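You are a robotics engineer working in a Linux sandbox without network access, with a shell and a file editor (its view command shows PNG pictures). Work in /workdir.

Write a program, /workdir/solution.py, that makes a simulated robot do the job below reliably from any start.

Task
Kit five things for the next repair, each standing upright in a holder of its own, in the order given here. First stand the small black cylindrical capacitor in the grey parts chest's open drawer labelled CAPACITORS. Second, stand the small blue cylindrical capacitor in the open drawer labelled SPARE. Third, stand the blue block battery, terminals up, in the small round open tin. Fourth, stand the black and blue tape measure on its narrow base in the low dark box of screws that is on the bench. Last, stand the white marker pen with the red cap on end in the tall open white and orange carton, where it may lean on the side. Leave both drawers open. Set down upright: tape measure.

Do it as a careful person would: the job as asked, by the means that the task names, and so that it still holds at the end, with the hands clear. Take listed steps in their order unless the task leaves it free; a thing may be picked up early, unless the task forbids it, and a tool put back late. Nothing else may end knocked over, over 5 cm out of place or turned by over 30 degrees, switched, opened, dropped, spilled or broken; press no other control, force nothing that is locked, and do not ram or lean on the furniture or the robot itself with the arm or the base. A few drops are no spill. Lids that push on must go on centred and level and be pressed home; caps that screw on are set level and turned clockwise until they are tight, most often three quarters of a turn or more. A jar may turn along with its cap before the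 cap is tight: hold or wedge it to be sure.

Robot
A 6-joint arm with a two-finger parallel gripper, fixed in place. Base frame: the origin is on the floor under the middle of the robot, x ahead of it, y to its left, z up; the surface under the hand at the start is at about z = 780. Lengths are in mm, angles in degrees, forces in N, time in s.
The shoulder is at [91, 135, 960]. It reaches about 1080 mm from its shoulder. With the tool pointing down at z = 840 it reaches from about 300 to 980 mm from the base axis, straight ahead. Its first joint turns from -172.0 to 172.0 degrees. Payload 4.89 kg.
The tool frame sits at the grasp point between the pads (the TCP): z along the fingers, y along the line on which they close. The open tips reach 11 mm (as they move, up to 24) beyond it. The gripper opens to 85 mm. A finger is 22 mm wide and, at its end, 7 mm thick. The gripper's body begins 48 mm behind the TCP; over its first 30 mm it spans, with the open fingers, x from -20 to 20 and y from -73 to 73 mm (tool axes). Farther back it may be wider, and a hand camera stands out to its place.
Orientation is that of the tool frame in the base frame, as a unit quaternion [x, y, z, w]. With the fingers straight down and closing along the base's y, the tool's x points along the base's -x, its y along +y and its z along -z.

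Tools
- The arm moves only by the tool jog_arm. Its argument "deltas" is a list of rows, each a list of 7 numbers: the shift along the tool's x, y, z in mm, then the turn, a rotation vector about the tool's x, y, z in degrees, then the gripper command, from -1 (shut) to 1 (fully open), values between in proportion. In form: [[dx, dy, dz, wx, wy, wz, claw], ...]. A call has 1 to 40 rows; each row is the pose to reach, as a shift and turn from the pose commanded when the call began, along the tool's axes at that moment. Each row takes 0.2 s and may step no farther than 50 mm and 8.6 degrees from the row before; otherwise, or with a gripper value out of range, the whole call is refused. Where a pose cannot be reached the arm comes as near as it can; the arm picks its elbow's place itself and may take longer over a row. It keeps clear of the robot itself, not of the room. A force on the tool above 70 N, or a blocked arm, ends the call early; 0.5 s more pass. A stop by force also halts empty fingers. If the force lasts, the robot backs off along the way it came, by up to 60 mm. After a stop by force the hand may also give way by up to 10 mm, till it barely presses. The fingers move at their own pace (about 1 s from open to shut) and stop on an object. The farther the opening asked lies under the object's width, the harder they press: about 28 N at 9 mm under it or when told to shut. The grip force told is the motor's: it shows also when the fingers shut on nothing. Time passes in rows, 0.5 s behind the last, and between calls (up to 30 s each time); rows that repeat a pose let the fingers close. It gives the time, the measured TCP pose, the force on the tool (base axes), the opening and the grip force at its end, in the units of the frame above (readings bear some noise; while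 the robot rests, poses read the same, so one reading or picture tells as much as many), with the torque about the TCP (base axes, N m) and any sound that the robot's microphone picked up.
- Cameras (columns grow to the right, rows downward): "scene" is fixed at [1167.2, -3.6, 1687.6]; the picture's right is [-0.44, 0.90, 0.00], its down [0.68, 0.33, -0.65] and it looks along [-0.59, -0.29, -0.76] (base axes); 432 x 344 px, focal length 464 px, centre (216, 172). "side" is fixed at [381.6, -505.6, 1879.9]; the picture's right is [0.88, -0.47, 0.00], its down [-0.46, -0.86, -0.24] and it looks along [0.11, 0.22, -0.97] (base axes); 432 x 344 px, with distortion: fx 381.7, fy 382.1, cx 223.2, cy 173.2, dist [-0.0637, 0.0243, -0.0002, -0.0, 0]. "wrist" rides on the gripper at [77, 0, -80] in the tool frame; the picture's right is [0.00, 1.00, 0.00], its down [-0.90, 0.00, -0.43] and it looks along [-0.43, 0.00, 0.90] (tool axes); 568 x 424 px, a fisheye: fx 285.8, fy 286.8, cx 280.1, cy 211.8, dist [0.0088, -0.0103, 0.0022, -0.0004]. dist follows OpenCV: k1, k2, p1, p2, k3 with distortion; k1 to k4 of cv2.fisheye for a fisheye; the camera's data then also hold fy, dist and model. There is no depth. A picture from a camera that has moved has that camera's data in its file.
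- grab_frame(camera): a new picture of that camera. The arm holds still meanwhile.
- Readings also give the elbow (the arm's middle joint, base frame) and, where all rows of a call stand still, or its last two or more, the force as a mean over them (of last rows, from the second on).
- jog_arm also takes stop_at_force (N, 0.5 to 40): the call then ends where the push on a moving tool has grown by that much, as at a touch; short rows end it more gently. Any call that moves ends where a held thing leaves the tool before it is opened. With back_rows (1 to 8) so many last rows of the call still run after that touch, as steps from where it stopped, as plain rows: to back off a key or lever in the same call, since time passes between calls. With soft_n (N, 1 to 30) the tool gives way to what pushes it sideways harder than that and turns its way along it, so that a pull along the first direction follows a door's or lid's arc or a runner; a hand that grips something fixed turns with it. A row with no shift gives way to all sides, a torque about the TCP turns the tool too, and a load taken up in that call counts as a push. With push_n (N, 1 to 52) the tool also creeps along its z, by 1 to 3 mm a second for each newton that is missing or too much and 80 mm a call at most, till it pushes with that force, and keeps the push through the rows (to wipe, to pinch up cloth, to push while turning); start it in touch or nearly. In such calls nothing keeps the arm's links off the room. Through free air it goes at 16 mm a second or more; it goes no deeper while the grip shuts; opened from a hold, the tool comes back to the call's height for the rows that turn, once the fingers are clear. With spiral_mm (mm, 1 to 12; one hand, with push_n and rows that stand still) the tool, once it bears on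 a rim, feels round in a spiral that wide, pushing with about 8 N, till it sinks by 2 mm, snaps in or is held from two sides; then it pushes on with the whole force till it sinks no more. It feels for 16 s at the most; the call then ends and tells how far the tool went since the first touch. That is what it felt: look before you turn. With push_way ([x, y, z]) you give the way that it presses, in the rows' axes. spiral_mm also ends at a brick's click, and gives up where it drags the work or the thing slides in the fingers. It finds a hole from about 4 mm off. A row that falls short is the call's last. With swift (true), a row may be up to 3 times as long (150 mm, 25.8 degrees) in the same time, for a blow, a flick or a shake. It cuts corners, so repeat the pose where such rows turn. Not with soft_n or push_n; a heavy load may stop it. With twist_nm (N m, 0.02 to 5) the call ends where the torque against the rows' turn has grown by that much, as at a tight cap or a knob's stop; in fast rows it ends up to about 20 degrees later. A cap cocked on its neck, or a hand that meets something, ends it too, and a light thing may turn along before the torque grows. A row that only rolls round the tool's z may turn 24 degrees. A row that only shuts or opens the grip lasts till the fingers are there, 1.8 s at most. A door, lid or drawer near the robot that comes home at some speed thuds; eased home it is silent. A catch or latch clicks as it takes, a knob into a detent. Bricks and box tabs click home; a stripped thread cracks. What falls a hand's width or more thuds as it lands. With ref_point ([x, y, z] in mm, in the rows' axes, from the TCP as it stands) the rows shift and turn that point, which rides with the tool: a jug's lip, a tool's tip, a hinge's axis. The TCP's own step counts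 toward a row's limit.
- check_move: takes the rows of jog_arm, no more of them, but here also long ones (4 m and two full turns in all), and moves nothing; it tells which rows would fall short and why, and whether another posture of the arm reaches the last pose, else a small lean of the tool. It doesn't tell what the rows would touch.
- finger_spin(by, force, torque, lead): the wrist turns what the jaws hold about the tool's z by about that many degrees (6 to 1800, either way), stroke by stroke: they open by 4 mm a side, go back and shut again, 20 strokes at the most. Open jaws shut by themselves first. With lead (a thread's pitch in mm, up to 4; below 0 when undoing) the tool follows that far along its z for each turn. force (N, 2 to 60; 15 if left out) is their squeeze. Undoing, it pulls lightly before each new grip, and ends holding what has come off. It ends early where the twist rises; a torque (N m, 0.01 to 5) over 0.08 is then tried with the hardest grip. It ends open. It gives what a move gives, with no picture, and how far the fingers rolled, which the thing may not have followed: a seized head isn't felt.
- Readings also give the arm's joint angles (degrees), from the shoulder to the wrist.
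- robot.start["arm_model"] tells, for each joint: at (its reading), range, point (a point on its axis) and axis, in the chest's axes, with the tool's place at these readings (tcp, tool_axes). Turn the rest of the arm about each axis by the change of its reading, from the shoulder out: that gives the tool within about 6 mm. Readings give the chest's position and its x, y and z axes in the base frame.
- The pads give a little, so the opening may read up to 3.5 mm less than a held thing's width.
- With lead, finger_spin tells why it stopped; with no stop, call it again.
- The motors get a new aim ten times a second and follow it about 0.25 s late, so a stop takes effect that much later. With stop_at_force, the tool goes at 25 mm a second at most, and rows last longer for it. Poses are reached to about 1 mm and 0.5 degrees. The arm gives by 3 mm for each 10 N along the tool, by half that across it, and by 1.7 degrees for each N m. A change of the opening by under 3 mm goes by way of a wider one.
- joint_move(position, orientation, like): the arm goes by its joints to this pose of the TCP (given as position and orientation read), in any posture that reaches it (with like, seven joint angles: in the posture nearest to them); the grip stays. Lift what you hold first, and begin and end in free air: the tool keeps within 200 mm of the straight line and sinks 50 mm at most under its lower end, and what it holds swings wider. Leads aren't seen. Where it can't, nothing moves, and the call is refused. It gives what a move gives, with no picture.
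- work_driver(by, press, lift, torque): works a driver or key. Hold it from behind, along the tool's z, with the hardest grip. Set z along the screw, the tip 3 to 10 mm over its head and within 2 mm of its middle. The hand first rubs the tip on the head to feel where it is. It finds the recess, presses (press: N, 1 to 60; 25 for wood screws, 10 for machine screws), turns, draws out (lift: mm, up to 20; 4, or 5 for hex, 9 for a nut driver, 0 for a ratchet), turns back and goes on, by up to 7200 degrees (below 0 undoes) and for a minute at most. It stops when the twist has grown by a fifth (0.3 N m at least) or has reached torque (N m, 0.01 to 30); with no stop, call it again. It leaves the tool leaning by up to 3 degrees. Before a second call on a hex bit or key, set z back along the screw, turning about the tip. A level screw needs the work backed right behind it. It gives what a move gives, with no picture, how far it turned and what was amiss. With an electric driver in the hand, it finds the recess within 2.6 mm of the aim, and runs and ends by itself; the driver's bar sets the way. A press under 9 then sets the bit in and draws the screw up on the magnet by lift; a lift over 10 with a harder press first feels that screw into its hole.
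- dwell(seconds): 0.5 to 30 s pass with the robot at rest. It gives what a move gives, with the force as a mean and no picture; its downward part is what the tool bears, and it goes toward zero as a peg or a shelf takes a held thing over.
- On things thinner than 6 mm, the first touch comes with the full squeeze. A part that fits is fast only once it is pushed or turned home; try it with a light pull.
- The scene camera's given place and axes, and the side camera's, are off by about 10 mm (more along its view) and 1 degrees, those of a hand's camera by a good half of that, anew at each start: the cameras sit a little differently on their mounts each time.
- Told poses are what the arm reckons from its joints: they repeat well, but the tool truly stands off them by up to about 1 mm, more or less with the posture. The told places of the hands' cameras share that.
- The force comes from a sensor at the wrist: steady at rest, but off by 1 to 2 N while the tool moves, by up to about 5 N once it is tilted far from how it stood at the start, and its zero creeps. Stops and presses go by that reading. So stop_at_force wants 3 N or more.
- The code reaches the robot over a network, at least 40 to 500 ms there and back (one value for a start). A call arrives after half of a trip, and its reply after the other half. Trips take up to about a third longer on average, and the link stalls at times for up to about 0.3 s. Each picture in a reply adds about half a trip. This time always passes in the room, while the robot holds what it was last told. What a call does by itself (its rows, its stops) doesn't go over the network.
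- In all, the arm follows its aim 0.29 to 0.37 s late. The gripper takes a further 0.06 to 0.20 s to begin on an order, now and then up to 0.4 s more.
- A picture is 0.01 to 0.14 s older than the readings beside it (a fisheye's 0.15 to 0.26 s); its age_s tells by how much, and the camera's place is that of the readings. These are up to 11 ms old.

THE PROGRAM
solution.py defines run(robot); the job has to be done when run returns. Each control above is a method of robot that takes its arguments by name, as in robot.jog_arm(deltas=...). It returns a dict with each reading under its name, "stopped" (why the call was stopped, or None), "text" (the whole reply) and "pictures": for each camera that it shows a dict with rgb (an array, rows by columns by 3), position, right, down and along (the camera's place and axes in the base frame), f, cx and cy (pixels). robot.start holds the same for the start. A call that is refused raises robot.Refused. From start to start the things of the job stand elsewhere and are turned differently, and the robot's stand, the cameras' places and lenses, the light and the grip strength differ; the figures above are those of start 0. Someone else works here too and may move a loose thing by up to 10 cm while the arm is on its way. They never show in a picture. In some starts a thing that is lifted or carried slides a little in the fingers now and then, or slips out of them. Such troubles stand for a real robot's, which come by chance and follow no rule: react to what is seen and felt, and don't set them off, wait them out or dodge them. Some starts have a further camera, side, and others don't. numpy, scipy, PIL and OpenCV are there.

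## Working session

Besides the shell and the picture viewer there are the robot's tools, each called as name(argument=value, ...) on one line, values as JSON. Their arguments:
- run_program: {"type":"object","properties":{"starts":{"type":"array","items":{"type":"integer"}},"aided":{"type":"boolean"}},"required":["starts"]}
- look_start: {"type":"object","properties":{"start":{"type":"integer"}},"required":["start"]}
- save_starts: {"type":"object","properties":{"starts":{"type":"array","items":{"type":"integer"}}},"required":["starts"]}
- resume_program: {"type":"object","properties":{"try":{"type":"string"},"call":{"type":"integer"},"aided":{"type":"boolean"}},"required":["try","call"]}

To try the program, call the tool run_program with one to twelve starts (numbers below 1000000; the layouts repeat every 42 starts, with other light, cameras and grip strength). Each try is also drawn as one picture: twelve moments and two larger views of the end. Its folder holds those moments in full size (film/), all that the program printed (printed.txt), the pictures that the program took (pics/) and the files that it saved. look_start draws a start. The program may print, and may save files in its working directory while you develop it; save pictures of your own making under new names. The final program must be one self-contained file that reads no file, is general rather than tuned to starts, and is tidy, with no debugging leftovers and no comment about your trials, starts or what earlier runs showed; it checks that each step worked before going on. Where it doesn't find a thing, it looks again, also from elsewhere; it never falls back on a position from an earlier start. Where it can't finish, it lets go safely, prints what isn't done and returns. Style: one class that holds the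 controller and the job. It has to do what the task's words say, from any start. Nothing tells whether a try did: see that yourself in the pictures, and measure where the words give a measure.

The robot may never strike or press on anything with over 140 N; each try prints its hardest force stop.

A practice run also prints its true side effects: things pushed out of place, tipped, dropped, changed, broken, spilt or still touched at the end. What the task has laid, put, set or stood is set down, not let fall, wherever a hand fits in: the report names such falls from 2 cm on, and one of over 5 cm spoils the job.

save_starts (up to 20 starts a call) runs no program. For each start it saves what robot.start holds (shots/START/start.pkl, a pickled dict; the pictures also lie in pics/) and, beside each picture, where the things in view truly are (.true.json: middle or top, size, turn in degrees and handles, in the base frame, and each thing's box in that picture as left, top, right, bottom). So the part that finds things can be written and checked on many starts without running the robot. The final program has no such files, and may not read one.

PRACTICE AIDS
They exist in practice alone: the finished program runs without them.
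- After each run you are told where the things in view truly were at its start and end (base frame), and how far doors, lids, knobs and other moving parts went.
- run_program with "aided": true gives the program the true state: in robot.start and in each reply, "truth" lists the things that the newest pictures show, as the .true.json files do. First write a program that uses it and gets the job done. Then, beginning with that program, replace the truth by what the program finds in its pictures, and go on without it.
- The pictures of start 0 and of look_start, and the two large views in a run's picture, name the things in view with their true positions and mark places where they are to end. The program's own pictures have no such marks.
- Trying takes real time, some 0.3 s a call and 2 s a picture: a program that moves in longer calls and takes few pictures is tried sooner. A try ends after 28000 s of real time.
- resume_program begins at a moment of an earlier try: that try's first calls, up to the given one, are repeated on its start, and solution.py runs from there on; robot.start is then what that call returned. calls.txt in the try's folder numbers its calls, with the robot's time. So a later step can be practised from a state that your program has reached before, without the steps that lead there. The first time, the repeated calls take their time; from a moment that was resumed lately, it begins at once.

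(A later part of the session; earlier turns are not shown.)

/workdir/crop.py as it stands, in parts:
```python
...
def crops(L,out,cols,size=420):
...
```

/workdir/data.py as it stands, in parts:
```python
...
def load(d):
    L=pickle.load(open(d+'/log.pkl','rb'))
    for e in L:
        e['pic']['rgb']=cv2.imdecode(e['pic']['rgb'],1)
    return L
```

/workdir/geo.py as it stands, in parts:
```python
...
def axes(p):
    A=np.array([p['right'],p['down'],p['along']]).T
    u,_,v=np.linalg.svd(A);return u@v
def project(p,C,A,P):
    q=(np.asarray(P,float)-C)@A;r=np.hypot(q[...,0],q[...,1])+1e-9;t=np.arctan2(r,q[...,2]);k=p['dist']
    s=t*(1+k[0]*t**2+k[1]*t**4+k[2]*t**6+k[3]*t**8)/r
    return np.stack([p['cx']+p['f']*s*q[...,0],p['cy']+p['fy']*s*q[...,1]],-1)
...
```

View /workdir/v/a.png

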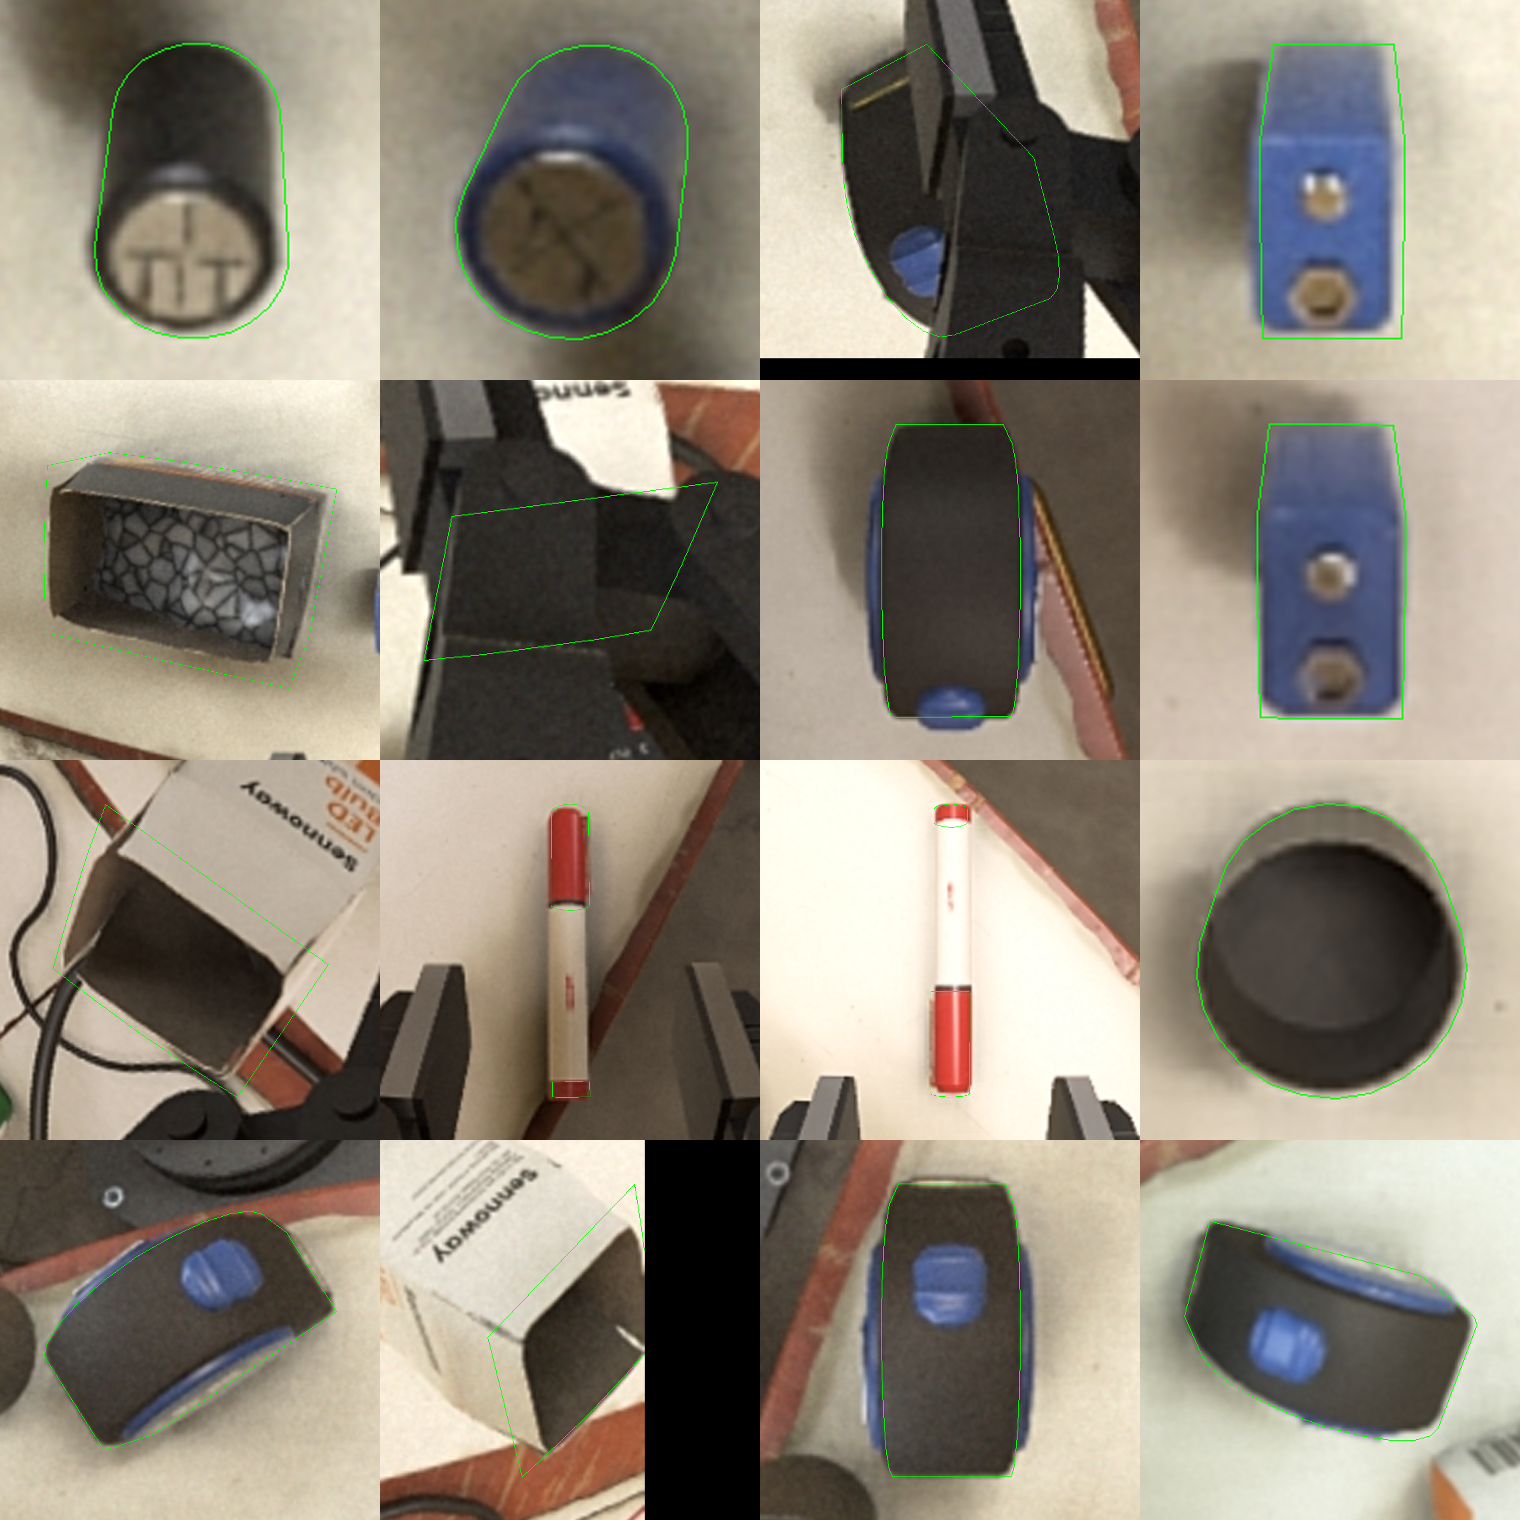

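```bash
cd /workdir && ls && cat src/aided1.py
```

```text
cal.pkl
cal0.py
cal3.pkl
crop.py
data.py
geo.py
lay.py
mont.py
ov.py
pics
runs
shots
show.sh
slides.py
solution.py
src
start0
tab.py
v
import math, pickle, time
import cv2
import numpy as np
from scipy.spatial.transform import Rotation

np.set_printoptions(suppress=True, precision=1, linewidth=170)
UP = np.array([0.0, 0.0, 1.0])
SIZE = {'black capacitor': (16, 16, 36), 'blue capacitor': (16, 16, 36), 'battery': (26, 18, 48), 'tin': (48, 48, 38),
        'tape measure': (72, 32, 67), 'screw box': (112, 72, 52), 'marker': (135, 20, 18), 'carton': (62, 62, 118)}
ROUND = ('black capacitor', 'blue capacitor', 'tin')


def heading(deg):
    return np.array([math.cos(math.radians(deg)), math.sin(math.radians(deg)), 0.0])


def wrap(deg, period=360.0):
    return (deg + period / 2) % period - period / 2


class Job:
    def __init__(self, robot):
        self.robot = robot
        self.now = robot.start
        self.pose = np.array([*robot.start['position'], 0, 0, 0.0])
        self.grip = 85.0
        self.table = 780.0
        self.things = {}
        self.log = []
        self.last = {}
        m = robot.start['arm_model']
        keep = [i for i, a in enumerate(m['axis']) if np.any(a)]
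        self.arm = {k: np.array(m[k], float)[keep] for k in ('at', 'range', 'point', 'axis')}
        self.arm.update(tcp=np.array(m['tcp']), tool=np.array(m['tool_axes']).T, chest=np.array(robot.start['chest position']))
        self.note(robot.start)

    @staticmethod
    def axes(pose):
        return Rotation.from_euler('ZYX', [pose[3], 180 - pose[4], pose[5]], degrees=True).as_matrix()

    def rows(self, poses, opening):
        A = self.axes(self.pose)
        return [[float(v) for v in (*(A.T @ (p[:3] - self.pose[:3])), *Rotation.from_matrix(A.T @ self.axes(p)).as_rotvec(degrees=True), opening / 42.5 - 1)] for p in poses]

    def measured(self):
        A = Rotation.from_quat(self.now['orientation'])
        d = Rotation.from_matrix(self.axes([0, 0, 0, self.pose[3], 0, 0])).inv() * A
        e = d.as_euler('ZYX', degrees=True)
        return np.array([*self.now['position'], self.pose[3] - e[0], -e[1], e[2]])

    def send(self, poses, **kw):
        for i in range(0, len(poses), 40):
            part = poses[i:i + 40]
            self.now = self.robot.jog_arm(deltas=self.rows(part, self.grip), **kw)
            self.pose = np.array(part[-1], float)
            err = self.measured() - self.pose
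            print('  jog t%.1f' % self.now['time_s'], self.pose, 'err', err, 'F', self.now['ft_force'], 'w', self.now['opening'], self.now['grasp_force'], self.now['stopped'] or '', [l for l in self.now['text'].split('\n') if 'sound' in l or 'hear' in l] or '')
            self.note(self.now)
            if self.now['stopped'] or np.linalg.norm(err[:3]) > 5:
                self.pose = self.measured()
                return False
        return True

    def move(self, goal, pace=1.0, rest=1, **kw):
        goal = np.array(goal, float)
        d = goal - self.pose
        span = max(np.linalg.norm(d[:3]) / 45, np.linalg.norm(d[3:]) / 7.5) / pace
        n = max(1, math.ceil(span))
        steps = np.array([1.0]) if span < 0.3 else np.r_[0.3, 0.7, np.ones(max(n - 2, 0)), 0.7, 0.3]
        s = np.r_[np.cumsum(steps) / steps.sum(), np.ones(rest)]
        return self.send([self.pose + k * d for k in s], **kw)

    def creep(self, z, step, force):
        n = max(1, math.ceil(abs(z - self.pose[2]) / step))
        poses = [np.r_[self.pose[:2], h, self.pose[3:]] for h in np.linspace(self.pose[2], z, n + 1)[1:]]
        return not self.send(poses, stop_at_force=force)

    def set_grip(self, opening):
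        self.grip = opening
        self.send([self.pose] * 3)
        return self.now['opening']

    def joints(self, pose):
        arm = self.arm
        q = arm['at'].copy()
        q[0] = math.degrees(math.atan2(pose[1], pose[0] - 60)) - 15
        q[5] = q[0] - pose[3]
        want = self.axes(pose)
        for _ in range(25):
            A, t, points, axes = np.eye(3), arm['chest'], [], []
            for p, a, turn in zip(arm['point'], arm['axis'], np.radians(q - arm['at'])):
                points.append(A @ p + t)
                axes.append(A @ a)
                S = cv2.Rodrigues(a * turn)[0]
                t, A = A @ (p - S @ p) + t, A @ S
            tcp = A @ arm['tcp'] + t
            err = np.r_[pose[:3] - tcp, 300 * cv2.Rodrigues(want @ (A @ arm['tool']).T)[0].ravel()]
            if np.linalg.norm(err) < 0.5:
                ok = np.all((q > arm['range'][:, 0] + 10) & (q < arm['range'][:, 1] - 8))
                return np.array(points) if ok else None
            J = np.hstack([np.cross(axes, tcp - np.array(points)), 300 * np.array(axes)]).T
            dq = np.degrees(np.linalg.solve(J.T @ J + 25 * np.eye(6), J.T @ err))
            q += dq * min(1, 25 / np.abs(dq).max())
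        return None

    @staticmethod
    def tip(opening):
        return math.sqrt(57.5 ** 2 - (opening / 2 - 5.7) ** 2) - 33

    def hand(self, opening):
        w, t = opening / 2, self.tip(opening)
        out = 55 + 7 * opening / 85
        back = -63 - 24 * opening / 85
        prof = [(w, t, 11), (w + 7.5, t, 11), (w + 11, t - 18, 11), (w + 15, t - 36, 13), (w + 31, t - 47, 15), (out + 7, back, 20), (out + 7, back - 10, 20)]
        pts = []
        for a, b in zip(prof, prof[1:]):
            for y, z, x in np.linspace(a, b, 4):
                pts += [(i * x, j * y, z) for i in (-1, 0, 1) for j in (-1, 1)]
        pts += [(i * 20, j, -60) for i in (-1, 1) for j in (-30, -15, 0, 15, 30)]
        for z in range(-85, -290, -20):
            pts += [(40 * math.cos(a), 42 * math.sin(a), z) for a in np.arange(12) * math.pi / 6]
        pts += [(x, y, z) for x in (-56, -38) for y in (-18, 0, 18) for z in (-58, -85, -112)]
        pts += [(x, y, z) for x in (58, 80, 104) for y in (-18, 0, 18) for z in (-68, -90, -115)]
        return np.array(pts, float)

    def gap(self, pts, skip=()):
        best = 99.0
        for name, (x, y, yaw) in self.things.items():
            if name in skip:
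                continue
            a, b, h = SIZE[name]
            d = pts - [x, y, self.table + h]
            if name in ROUND:
                side = np.hypot(d[:, 0], d[:, 1]) - a / 2
            else:
                p, q = np.abs(d @ heading(yaw)) - a / 2, np.abs(d @ heading(yaw + 90)) - b / 2
                side = np.hypot(np.maximum(p, 0), np.maximum(q, 0)) + np.minimum(np.maximum(p, q), 0)
            best = min(best, np.maximum(side, d[:, 2]).min())
        return best

    def choose(self, options, opening, skip, rise):
        hand = self.hand(opening)
        scored = []
        for pose, cost in options:
            g = self.gap(hand @ self.axes(pose).T + pose[:3], skip)
            scored.append((min(g, 14) - cost, g, pose))
        for s, g, pose in sorted(scored, key=lambda e: -e[0]):
            high = np.r_[pose[:2], rise, pose[3:]]
            links = self.joints(pose)
            if links is None or self.joints(high) is None:
                continue
            if self.gap(np.vstack([np.linspace(links[3], links[4], 4), np.linspace(links[4], links[5], 3)])) < 65:
                continue
            way = list(np.linspace(self.pose, high, 6)[1:]) + [pose]
            r = self.robot.check_move(deltas=self.rows(way, self.grip))
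            if r.get('would fall short') not in (None, 'none'):
                print('   check', pose, r['text'])
                continue
            print(' choose', pose, 'gap', round(g, 1), r['text'])
            return pose
        raise RuntimeError('no way')

    def yaws(self, at, step, phase=0.0):
        b = math.degrees(math.atan2(at[1], at[0] - 60))
        y = wrap(phase - b, step) + b + step * np.arange(-40, 41)
        return [(v, abs(v - b) / 45) for v in y if -180 < v - b < 150]

    # dev
    def note(self, r):
        T = r['truth']
        T = T['things'] if isinstance(T, dict) else T
        names = {'block battery': 'battery', 'small tin': 'tin', 'tape measure': 'tape measure', 'box of wood screws': 'screw box', 'marker pen': 'marker', 'light bulb box': 'carton'}
        caps = ['black capacitor', 'blue capacitor']
        if not hasattr(self, 'true'):
            self.true = {}; self.drawers = {}
        for x in T:
            if x['name'] in ('capacitors drawer', 'spare drawer') and 'top' in x:
                self.drawers[x['name']] = np.array(x['top'])
            n = caps.pop(0) if x['name'] == 'capacitor' and caps else names.get(x['name'])
            if n:
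                s = (x['centre'], x['yaw'], x['tilt'])
                if self.last.get(n) != s and n in self.last:
                    A = self.axes(self.pose)
                    print('      TRUE', n, s, 'in tool', A.T @ (np.array(x['centre']) - self.pose[:3]))
                self.last[n] = s
                self.true[n] = x

    def look(self, tag):
        r = self.robot.grab_frame(camera='wrist')
        self.note(r)
        p = dict(r['pictures']['wrist'])
        p['rgb'] = cv2.imencode('.png', p['rgb'])[1]
        self.log.append(dict(tag=tag, pic=p, pose=self.pose.copy(), opening=self.now['opening'], true=dict(self.true), drawers=dict(self.drawers), t=self.now['time_s']))
        old = self.things
        self.things = {n: np.array([*x['centre'][:2], x['yaw']]) for n, x in self.true.items() if x['foot_top_z'][0] < 795}
        return old

    def survey(self):
        U, V = heading(45), heading(-45)
        edge = self.drawers['capacitors drawer'] @ V - 545
        cu = (self.drawers['capacitors drawer'] + self.drawers['spare drawer']) @ U / 2
        self.look('start')
        for u, v, z, yaw, tilt, roll in [(560, 170, 1060, -20, -10, 0), (400, 230, 1040, -75, -25, 0), (300, 150, 1060, -45, 10, 18), (180, 230, 1050, -5, -25, 0), (60, 170, 1060, -85, -10, -15), (-60, 200, 1040, -45, -20, 0)]:
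            self.move([*(u * U + (edge + v) * V)[:2], z, -45 + (yaw + 45), tilt, roll], rest=2)
            self.look('survey')
        for u, v, z, yaw, tilt in [(-70, 410, 1040, -45, 10), (70, 440, 1050, -45, 5)]:
            self.move([*((cu + u) * U + (edge + v) * V)[:2], z, yaw, tilt, 0], rest=2)
            self.look('chest')

    def pick(self, name, options, opening, high=945):
        for attempt in range(4):
            self.move([*self.pose[:2], max(self.pose[2], high), *self.pose[3:]], rest=0)
            before = self.things[name].copy()
            pose = self.choose(options(self.things[name]), opening, [name], high)
            self.grip = opening
            self.move([*pose[:2], max(self.pose[2], high), *pose[3:]], rest=0)
            self.move([*pose[:2], high, *pose[3:]], rest=2)
            self.look('hover ' + name)
            if np.linalg.norm(self.things[name][:2] - before[:2]) > 3:
                print('MOVED', name, before, self.things[name])
                continue
            self.move([*pose[:2], pose[2] + 50, *pose[3:]], rest=2)
            self.look('near ' + name)
            if np.linalg.norm(self.things[name][:2] - before[:2]) > 3:
                print('MOVED LATE', name, before, self.things[name])
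                continue
            if self.creep(pose[2], 5, 8):
                print('TOUCH on the way down')
            w = self.set_grip(0)
            self.look('gripped ' + name)
            self.move([*pose[:2], pose[2] + 30, *pose[3:]], pace=0.3, rest=0)
            if self.now['opening'] > 12: self.move([*pose[:2], 1000, *pose[3:]], pace=0.6)
            self.look('lifted ' + name)
            if self.now['opening'] < 12:
                raise RuntimeError('LOST ' + name)
            return pose
        raise RuntimeError('no pick')

    def place(self, name, holder, options, width, high=1000):
        for attempt in range(4):
            before = self.things[holder].copy() if holder in self.things else None
            pose = self.choose(options(before), width + 12, [name, holder], high)
            self.move([*pose[:2], high, *pose[3:]], pace=0.6, rest=2)
            self.look('over ' + name)
            if self.now['opening'] < 12:
                raise RuntimeError('LOST ' + name)
            if before is not None and np.linalg.norm(self.things[holder][:2] - before[:2]) > 3:
                print('MOVED', holder, before, self.things[holder])
                continue
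            self.move([*pose[:2], pose[2] + 62, *pose[3:]], pace=0.5, rest=2) if name != 'marker' else None
            if self.now['opening'] < 12: raise RuntimeError('LOST ' + name)
            self.look('above ' + name)
            hit = self.creep(pose[2] + 12, 5, 5) or self.creep(pose[2] - 6, 1.2, 4)
            print('PLACE', name, hit, self.pose[2] - pose[2])
            self.look('down ' + name)
            self.set_grip(width + 12)
            self.look('released ' + name)
            self.move([*pose[:2], self.pose[2] + 45, *pose[3:]], pace=0.3, rest=0)
            self.move([*pose[:2], high, *pose[3:]], pace=0.6, rest=2)
            self.look('left ' + name)
            return

    def run(self):
        self.survey()
        T = self.table
        def at(c, z, yaw, tilt, w):
            p = np.array([c[0], c[1], z, yaw, tilt, 0.0])
            p[:3] -= self.axes(p)[:, 2] * (self.tip(w) - 9)
            return p
        def cap(name, dr):
            spot = self.drawers[dr] - 8 * heading(-45)
            tilt = next(t for t in (0, 5, 10, 15, 20, 25) if self.joints(np.array([*spot[:2], 995, -45, t, 0])) is not None)
            self.pick(name, lambda t: [(at(t, T + 14 + tilt / 5, y, tilt, 16), c) for y, c in self.yaws(t, 10)], 36)
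            self.place(name, dr, lambda t: [(at(spot, 915 + tilt / 5, -45, tilt, 16), 0)], 16, 995)
        def battery():
            self.pick('battery', lambda t: [(at(t, T + 31 + 9, y, 0, 18), c) for y, c in self.yaws(t, 180, t[2])], 38)
            self.place('battery', 'tin', lambda t: [(at(t, T + 33 + 9, y, 0, 18), c) for y, c in self.yaws(t, 10)], 18 - 6)
        def tape():
            self.pick('tape measure', lambda t: [(at(t, T + 32 + 9, y, 0, 32), c) for y, c in self.yaws(t, 180, t[2])], 54)
            self.place('tape measure', 'screw box', lambda t: [(at(t, T + 35 + 9, y, 0, 32), c) for y, c in self.yaws(t, 180, t[2])], 32 - 4)
        def marker(t):
            out = []
            for y, c in self.yaws(t, 180, t[2]):
                for a in (45, 35, 25):
                    p = np.array([*(t[:2] + 48 * heading(y)[:2]), 0, y, -a, 0])
                    A = self.axes(p)
                    s = math.sin(math.radians(a))
                    p[:3] = [p[0], p[1], T + 2 + 11 * s] - A[:, 2] * self.tip(18)
                    out.append((p, c + (45 - a) / 5))
            return out
        def pen():
            pose = self.pick('marker', marker, 40, 960)
            A = self.axes(pose)
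            t = self.log[-2]['true']['marker']['centre']
            foot = A.T @ (np.array(t) - 67.5 * heading(pose[3]) - pose[:3])
            print('foot', foot)
            def stand(t):
                out = []
                for y, c in self.yaws(t, 90, t[2] + 45):
                    p = np.array([0, 0, 0, y, 90 + pose[4], 0])
                    p[:3] = np.array([t[0], t[1], T + 3]) - self.axes(p) @ foot
                    out.append((p, c))
                return out
            self.place('marker', 'carton', stand, 18, 1060)
        for f, a in ((cap, ('black capacitor', 'capacitors drawer')), (cap, ('blue capacitor', 'spare drawer')), (battery, ()), (tape, ()), (pen, ())):
            try:
                f(*a)
            except RuntimeError as e:
                print('FAILED', e)
                self.move([*self.pose[:2], max(self.pose[2], 1000), *self.pose[3:]], rest=2)
                self.look('failed')
                if 'LOST' in str(e):
                    c = np.array(self.true[str(e)[5:]]['centre'])
                    for dy, tl in ((-50, -10), (40, -10)):
                        self.grip = 85
                        self.move([c[0], c[1], 1000, -45 + dy, tl, 0], rest=2)
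                        self.look('search')
        self.move([*self.pose[:2], 1060, self.pose[3], 0, 0], rest=2)
        self.look('end')


def run(robot):
    job = Job(robot)
    try:
        job.run()
    except RuntimeError as e:
        print('FAILED', e)
        job.move([*job.pose[:2], 1050, job.pose[3], 0, 0], rest=2)
        job.look('failed')
    finally:
        pickle.dump(job.log, open('log.pkl', 'wb'))
        print('.' * 2500)
```

```bash
cd /workdir && cat geo.py data.py ov.py tab.py mont.py crop.py show.sh
```

```text
import pickle,numpy as np,cv2,time,sys
from scipy.spatial.transform import Rotation as R
from scipy.optimize import least_squares
np.set_printoptions(suppress=True,precision=2,linewidth=160)
def cam_rays(p,uv):
    x=(np.asarray(uv,float)-[p['cx'],p['cy']])/[p['f'],p['fy']]
    rd=np.linalg.norm(x,axis=-1,keepdims=True)+1e-12;t=rd.copy();k=p['dist']
    for _ in range(6): t=rd/(1+k[0]*t**2+k[1]*t**4+k[2]*t**6+k[3]*t**8)
    return np.concatenate([x/rd*np.sin(t),np.cos(t)],-1)
def axes(p):
    A=np.array([p['right'],p['down'],p['along']]).T
    u,_,v=np.linalg.svd(A);return u@v
def project(p,C,A,P):
    q=(np.asarray(P,float)-C)@A;r=np.hypot(q[...,0],q[...,1])+1e-9;t=np.arctan2(r,q[...,2]);k=p['dist']
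    s=t*(1+k[0]*t**2+k[1]*t**4+k[2]*t**6+k[3]*t**8)/r
    return np.stack([p['cx']+p['f']*s*q[...,0],p['cy']+p['fy']*s*q[...,1]],-1)
def feats(p):
    g=cv2.cvtColor(p['rgb'],cv2.COLOR_RGB2GRAY)
    m=np.full(g.shape,255,np.uint8);m[255:,:200]=0;m[255:,370:]=0;m[385:]=0
    kp,de=cv2.SIFT_create(contrastThreshold=0.02).detectAndCompute(g,m)
    return cam_rays(p,np.array([k.pt for k in kp])),de
def calib(P,verbose=True):
    F=[feats(p) for p in P];A=np.array([axes(p) for p in P]);C=np.array([p['position'] for p in P])
    I,J,D1,D2=[],[],[],[]
    bf=cv2.BFMatcher()
    for i in range(len(P)):
        for j in range(i):
            if np.linalg.norm(C[i]-C[j])<30: continue
            for a,b in bf.knnMatch(F[i][1],F[j][1],k=2):
                if a.distance<0.75*b.distance:
                    I.append(i);J.append(j);D1.append(F[i][0][a.queryIdx]);D2.append(F[j][0][a.trainIdx])
    I,J,D1,D2=map(np.array,(I,J,D1,D2))
    n=len(P)
    def poses(x):
        v=x[6:].reshape(n,6)
        return C+A@x[:3]+v[:,:3],A@R.from_rotvec(x[3:6],degrees=True).as_matrix()@R.from_rotvec(v[:,3:],degrees=True).as_matrix()
    def epi(x):
        c,a=poses(x);d1=np.einsum('nij,nj->ni',a[I],D1);d2=np.einsum('nij,nj->ni',a[J],D2)
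        b=c[J]-c[I];b/=np.linalg.norm(b,axis=1,keepdims=True)
        n1=np.cross(b,d1);n2=np.cross(b,d2)
        return 286*(n1*d2).sum(1)/np.sqrt((n1**2).sum(1)+(n2**2).sum(1))
    sig=np.r_[[7]*3,[.7]*3,np.tile([.5]*3+[.17]*3,n)]
    x=np.zeros(6+6*n)
    for s in (4,2,1,.6,.4,.4):
        e=epi(x);w=1/np.sqrt(1+(e/s)**2)*(abs(e)<5*s)/max(s,.5)
        Jm=np.array([(epi(x+1e-3*np.eye(len(x))[k])-e)/1e-3 for k in range(len(x))]).T*w[:,None]
        H=Jm.T@Jm+np.diag(1/sig**2);x=x-np.linalg.solve(H,Jm.T@(e*w)+x/sig**2)
    e=epi(x);ok=abs(e)<1
    c,a=poses(x);d1=np.einsum('nij,nj->ni',a[I],D1);d2=np.einsum('nij,nj->ni',a[J],D2);b=c[J]-c[I]
    nn=np.cross(d1,d2);t=(np.cross(b,d2)*nn).sum(1)/(nn**2).sum(1);X=c[I]+t[:,None]*d1
    z=X[ok&(np.linalg.norm(nn,axis=1)>.2),2];z=z[abs(z-782)<8]
    if verbose: print(len(e),ok.sum(),np.median(abs(e[ok])).round(2),x[:6],np.sqrt(np.diag(np.linalg.inv(H)))[:6],'z',np.percentile(z,[10,25,50,75]),x[6:].reshape(n,6).std(0))
    return x,c,a
if __name__=='__main__':
    L=pickle.load(open('runs/003_start0/log.pkl','rb'))
    P=[r['pictures']['wrist'] for r in L]
    for sel in (P[:6],P[:10],P[:19]):
        t=time.time();x,c,a=calib(sel);print(time.time()-t)
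    pickle.dump((x,c,a),open('cal3.pkl','wb'))
import pickle,glob,cv2,numpy as np
def load(d):
    L=pickle.load(open(d+'/log.pkl','rb'))
    for e in L:
        e['pic']['rgb']=cv2.imdecode(e['pic']['rgb'],1)
    return L
from geo import *
from data import *
from crop import crops
cal=pickle.load(open('cal.pkl','rb'))
def cam(d,p):
    x=cal[d];A=axes(p);return p['position']+A@x[:3],A@R.from_rotvec(x[3:6],degrees=True).as_matrix()
def cyl(r,z0,z1): 
    a=np.linspace(0,2*np.pi,24,endpoint=False);return np.array([(r*np.cos(t),r*np.sin(t),z) for t in a for z in(z0,z1)])
def box(a,b,z0,z1): return np.array([(i*a/2,j*b/2,z) for i in np.linspace(-1,1,5) for j in np.linspace(-1,1,5) for z in(z0,z1)])
def tape():
    P=[(-35,0),(35,0)]+[(35*np.cos(t),33+34*np.sin(t)) for t in np.linspace(0,np.pi,13)]
    return np.array([(x,y,z) for x,z in P for y in(-15,15)])
def xcyl(r,x0,x1): return cyl(r,x0,x1)[:,[2,0,1]]+[0,0,9]
M={'black capacitor':[cyl(8,0,25)],'blue capacitor':[cyl(8,0,25)],'battery':[box(26,17.5,0,45)],'tin':[cyl(24,0,38)],'tape measure':[tape()],'screw box':[box(112,72,0,52)],'carton':[box(60,60,118,118)],'marker':[xcyl(9,20,67.5),xcyl(8,-67.5,-61)]}
out=[]
for d,tag,names in [('runs/005_start7','near black capacitor',['black capacitor','blue capacitor','tape measure']),('runs/005_start7','hover battery',['battery','screw box','carton']),('runs/005_start2','hover tape measure',['tape measure']),('runs/005_start2','hover battery',['battery','carton']),('runs/005_start2','hover marker',['marker']),('runs/004_start1','hover marker',['marker']),('runs/004_start1','over battery',['tin']),('runs/005_start3','hover battery',['tape measure','carton']),('runs/005_start3','hover tape measure',['tape measure']),('runs/005_start8','hover battery',['tape measure'])]:
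    e=[e for e in load(d) if e['tag']==tag][0];p=e['pic'];C,A=cam(d,p)
    for n in names:
        t=e['true'][n];Rz=R.from_euler('z',t['yaw'],degrees=True).as_matrix()
        im=cv2.resize(p['rgb'][...,::-1],None,fx=4,fy=4,interpolation=cv2.INTER_CUBIC);U=[]
        for P in M[n]:
            uv=project(p,C,A,P@Rz.T+[*t['centre'][:2],780])*4+1.5;U.append(uv)
            cv2.polylines(im,[cv2.convexHull(uv.round().astype(np.int32))],True,(0,255,0),1)
        U=np.vstack(U);c=(U.min(0)+U.max(0))/2
        out.append((im,int(np.clip(c[0],0,2270)),int(np.clip(c[1],0,1690)),int(np.ptp(U,axis=0).max()*.65)))
crops(out,'v/a.png',4,380)
import json,pickle,glob,sys,numpy as np
def truth(s):
    th={}
    for c in ['scene','wrist','side']:
        try: t=json.load(open(f'shots/{s}/pics/000_{c}.true.json'))
        except: continue
        for i,x in enumerate(t['things']):
            th[(x['name'],tuple(x.get('centre',x.get('top',[0]))))]=x
    return list(th.values())
if __name__=='__main__':
  other=set()
  for s in range(42):
    try: d=pickle.load(open(f'shots/{s}/start.pkl','rb'))
    except: continue
    T=truth(s)
    w=d['pictures']['wrist']
    from scipy.spatial.transform import Rotation as R
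    Rt=R.from_quat(d['orientation']).as_matrix()
    print('==',s,d['position'],d['orientation'],len(d['pictures']),np.round(Rt.T@(w['position']-d['position']),1),np.round(Rt.T@w['along'],3),w['f'],w['rgb'].shape, d['chest position'])
    line=''
    for x in T:
        if x['name'] in ('capacitors drawer','spare drawer'): line+=f" {x['name'][:3]}{x.get('top')} {x.get('yaw')} {x.get('now','')}"
        elif x['name'] not in ('capacitor','block battery','small tin','tape measure','box of wood screws','marker pen','light bulb box'): other.add(x['name']); last=x
    print(line)
  print(other)
import cv2,numpy as np,sys
def mont(files,out,cols,scale=1.0):
    ims=[]
    for f in files:
        im=cv2.imread(f)
        if im is None: continue
        im=cv2.resize(im,None,fx=scale,fy=scale,interpolation=cv2.INTER_CUBIC if scale>1 else cv2.INTER_AREA)
        cv2.putText(im,f[-28:],(4,14),0,0.45,(0,255,255),1)
        ims.append(im)
    h=max(i.shape[0] for i in ims);w=max(i.shape[1] for i in ims)
    rows=(len(ims)+cols-1)//cols
    M=np.zeros((rows*h,cols*w,3),np.uint8)
    for k,i in enumerate(ims):
        M[k//cols*h:k//cols*h+i.shape[0],k%cols*w:k%cols*w+i.shape[1]]=i
    cv2.imwrite(out,M)
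if __name__=='__main__':
    mont(sys.argv[4:],sys.argv[1],int(sys.argv[2]),float(sys.argv[3]))
import cv2,numpy as np,sys
def crops(L,out,cols,size=420):
    ims=[]
    for f,x,y,r in L:
        im=cv2.imread(f) if isinstance(f,str) else f
        im=cv2.copyMakeBorder(im,r,r,r,r,0)
        c=im[y:y+2*r,x:x+2*r]
        ims.append(cv2.resize(c,(size,size),interpolation=cv2.INTER_CUBIC))
    while len(ims)%cols: ims.append(np.zeros_like(ims[0]))
    cv2.imwrite(out,np.vstack([np.hstack(ims[i:i+cols]) for i in range(0,len(ims),cols)]))
#!/bin/bash
grep -vE "^\.\.\." $1/printed.txt | sed -e 's/stopped in row/STOP/; s/the force on the tool changed.*//; s/; the commanded.*//; s/every row is in reach//' | sed -E 's/ +/ /g' | cut -c1-${2:-160}
```

View /workdir/start0/pics/000_scene.png

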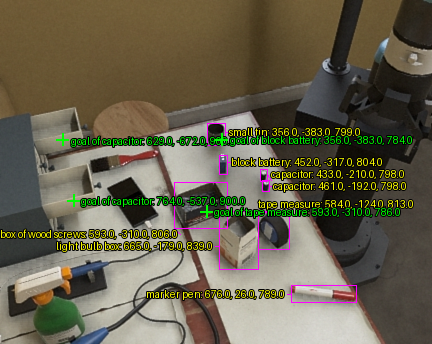

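```bash
cd /workdir && python3 - <<'E'
from data import *
L=load('runs/005_start7')
print([e['tag'] for e in L])
ims=[e['pic']['rgb'][...,::-1] for e in L[:9]]
M=np.vstack([np.hstack(ims[i:i+3]) for i in (0,3,6)])
cv2.imwrite('v/a.png',M)
print({k:(v['centre'],v['yaw']) for k,v in L[8]['true'].items()},L[8]['drawers'])
E
```

```text
['start', 'survey', 'survey', 'survey', 'survey', 'survey', 'survey', 'chest', 'chest', 'hover black capacitor', 'near black capacitor', 'gripped black capacitor', 'lifted black capacitor', 'over black capacitor', 'above black capacitor', 'down black capacitor', 'released black capacitor', 'left black capacitor', 'hover blue capacitor', 'near blue capacitor', 'gripped blue capacitor', 'lifted blue capacitor', 'over blue capacitor', 'above blue capacitor', 'down blue capacitor', 'released blue capacitor', 'left blue capacitor', 'hover battery', 'near battery', 'gripped battery', 'lifted battery', 'over battery', 'failed', 'search', 'search', 'hover tape measure', 'near tape measure', 'gripped tape measure', 'lifted tape measure', 'over tape measure', 'above tape measure', 'down tape measure', 'released tape measure', 'left tape measure', 'hover marker', 'hover marker', 'near marker', 'gripped marker', 'lifted marker', 'over marker', 'above marker', 'down marker', 'released marker', 'left marker', 'end']
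{'black capacitor': ([414.0, -148.0, 798.0], 103.0), 'blue capacitor': ([388.0, -169.0, 798.0], -125.0), 'battery': ([555.0, -163.0, 804.0], -32.0), 'tin': ([225.0, -349.0, 799.0], -158.0), 'tape measure': ([495.0, -74.0, 813.0], -123.0), 'screw box': ([486.0, -227.0, 806.0], 45.0), 'marker': ([774.0, 219.0, 789.0], 82.0), 'carton': ([687.0, -158.0, 839.0], 150.0)} {'capacitors drawer': array([ 693., -537.,  900.]), 'spare drawer': array([ 559., -672.,  900.])}
```

View /workdir/v/a.png

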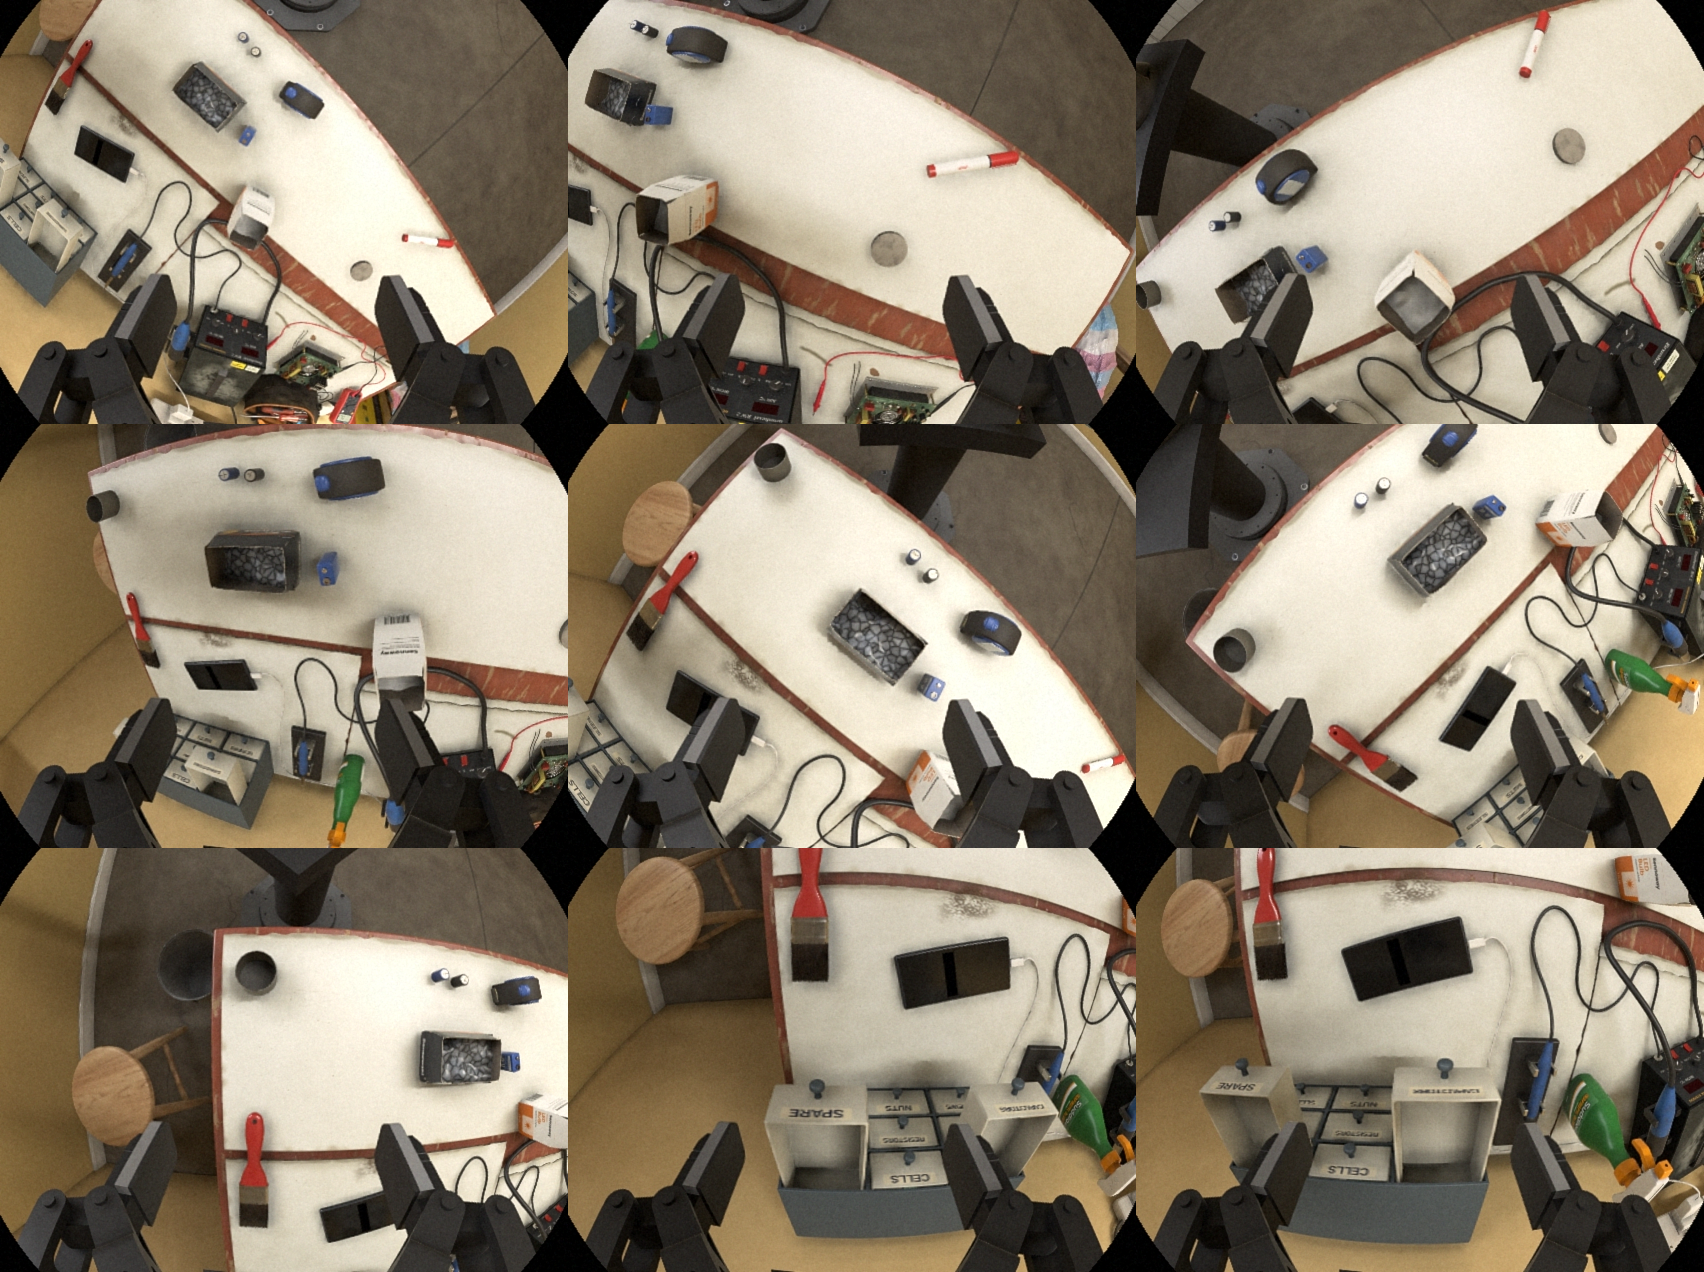

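```bash
cd /workdir && python3 - <<'E'
from geo import *
from data import *
from crop import crops
import glob
cal=pickle.load(open('cal.pkl','rb'))
def cam(d,p):
    x=cal[d];A=axes(p);return p['position']+A@x[:3],A@R.from_rotvec(x[3:6],degrees=True).as_matrix()
out=[]
for n,r in (('carton',75),('screw box',70)):
  for d in ['runs/005_start7','runs/005_start2','runs/004_start1','runs/005_start9']:
    L=load(d);c=[]
    for e in L:
        if n not in e['true']: continue
        p=e['pic'];C,A=cam(d,p);t=np.array(e['true'][n]['centre'])
        uv=project(p,C,A,t);D=np.linalg.norm(t-C)
        if 90<uv[0]<480 and 70<uv[1]<250 and e['opening']>34: c.append((D,e,uv))
    c.sort(key=lambda a:a[0])
    for D,e,uv in (c[0],c[len(c)//3]):
        out.append((e['pic']['rgb'][...,::-1].copy(),int(uv[0]),int(uv[1]),int(r*1.25*286/D)))
crops(out,'v/a.png',4,400)
E
```

```text
(no output)
```

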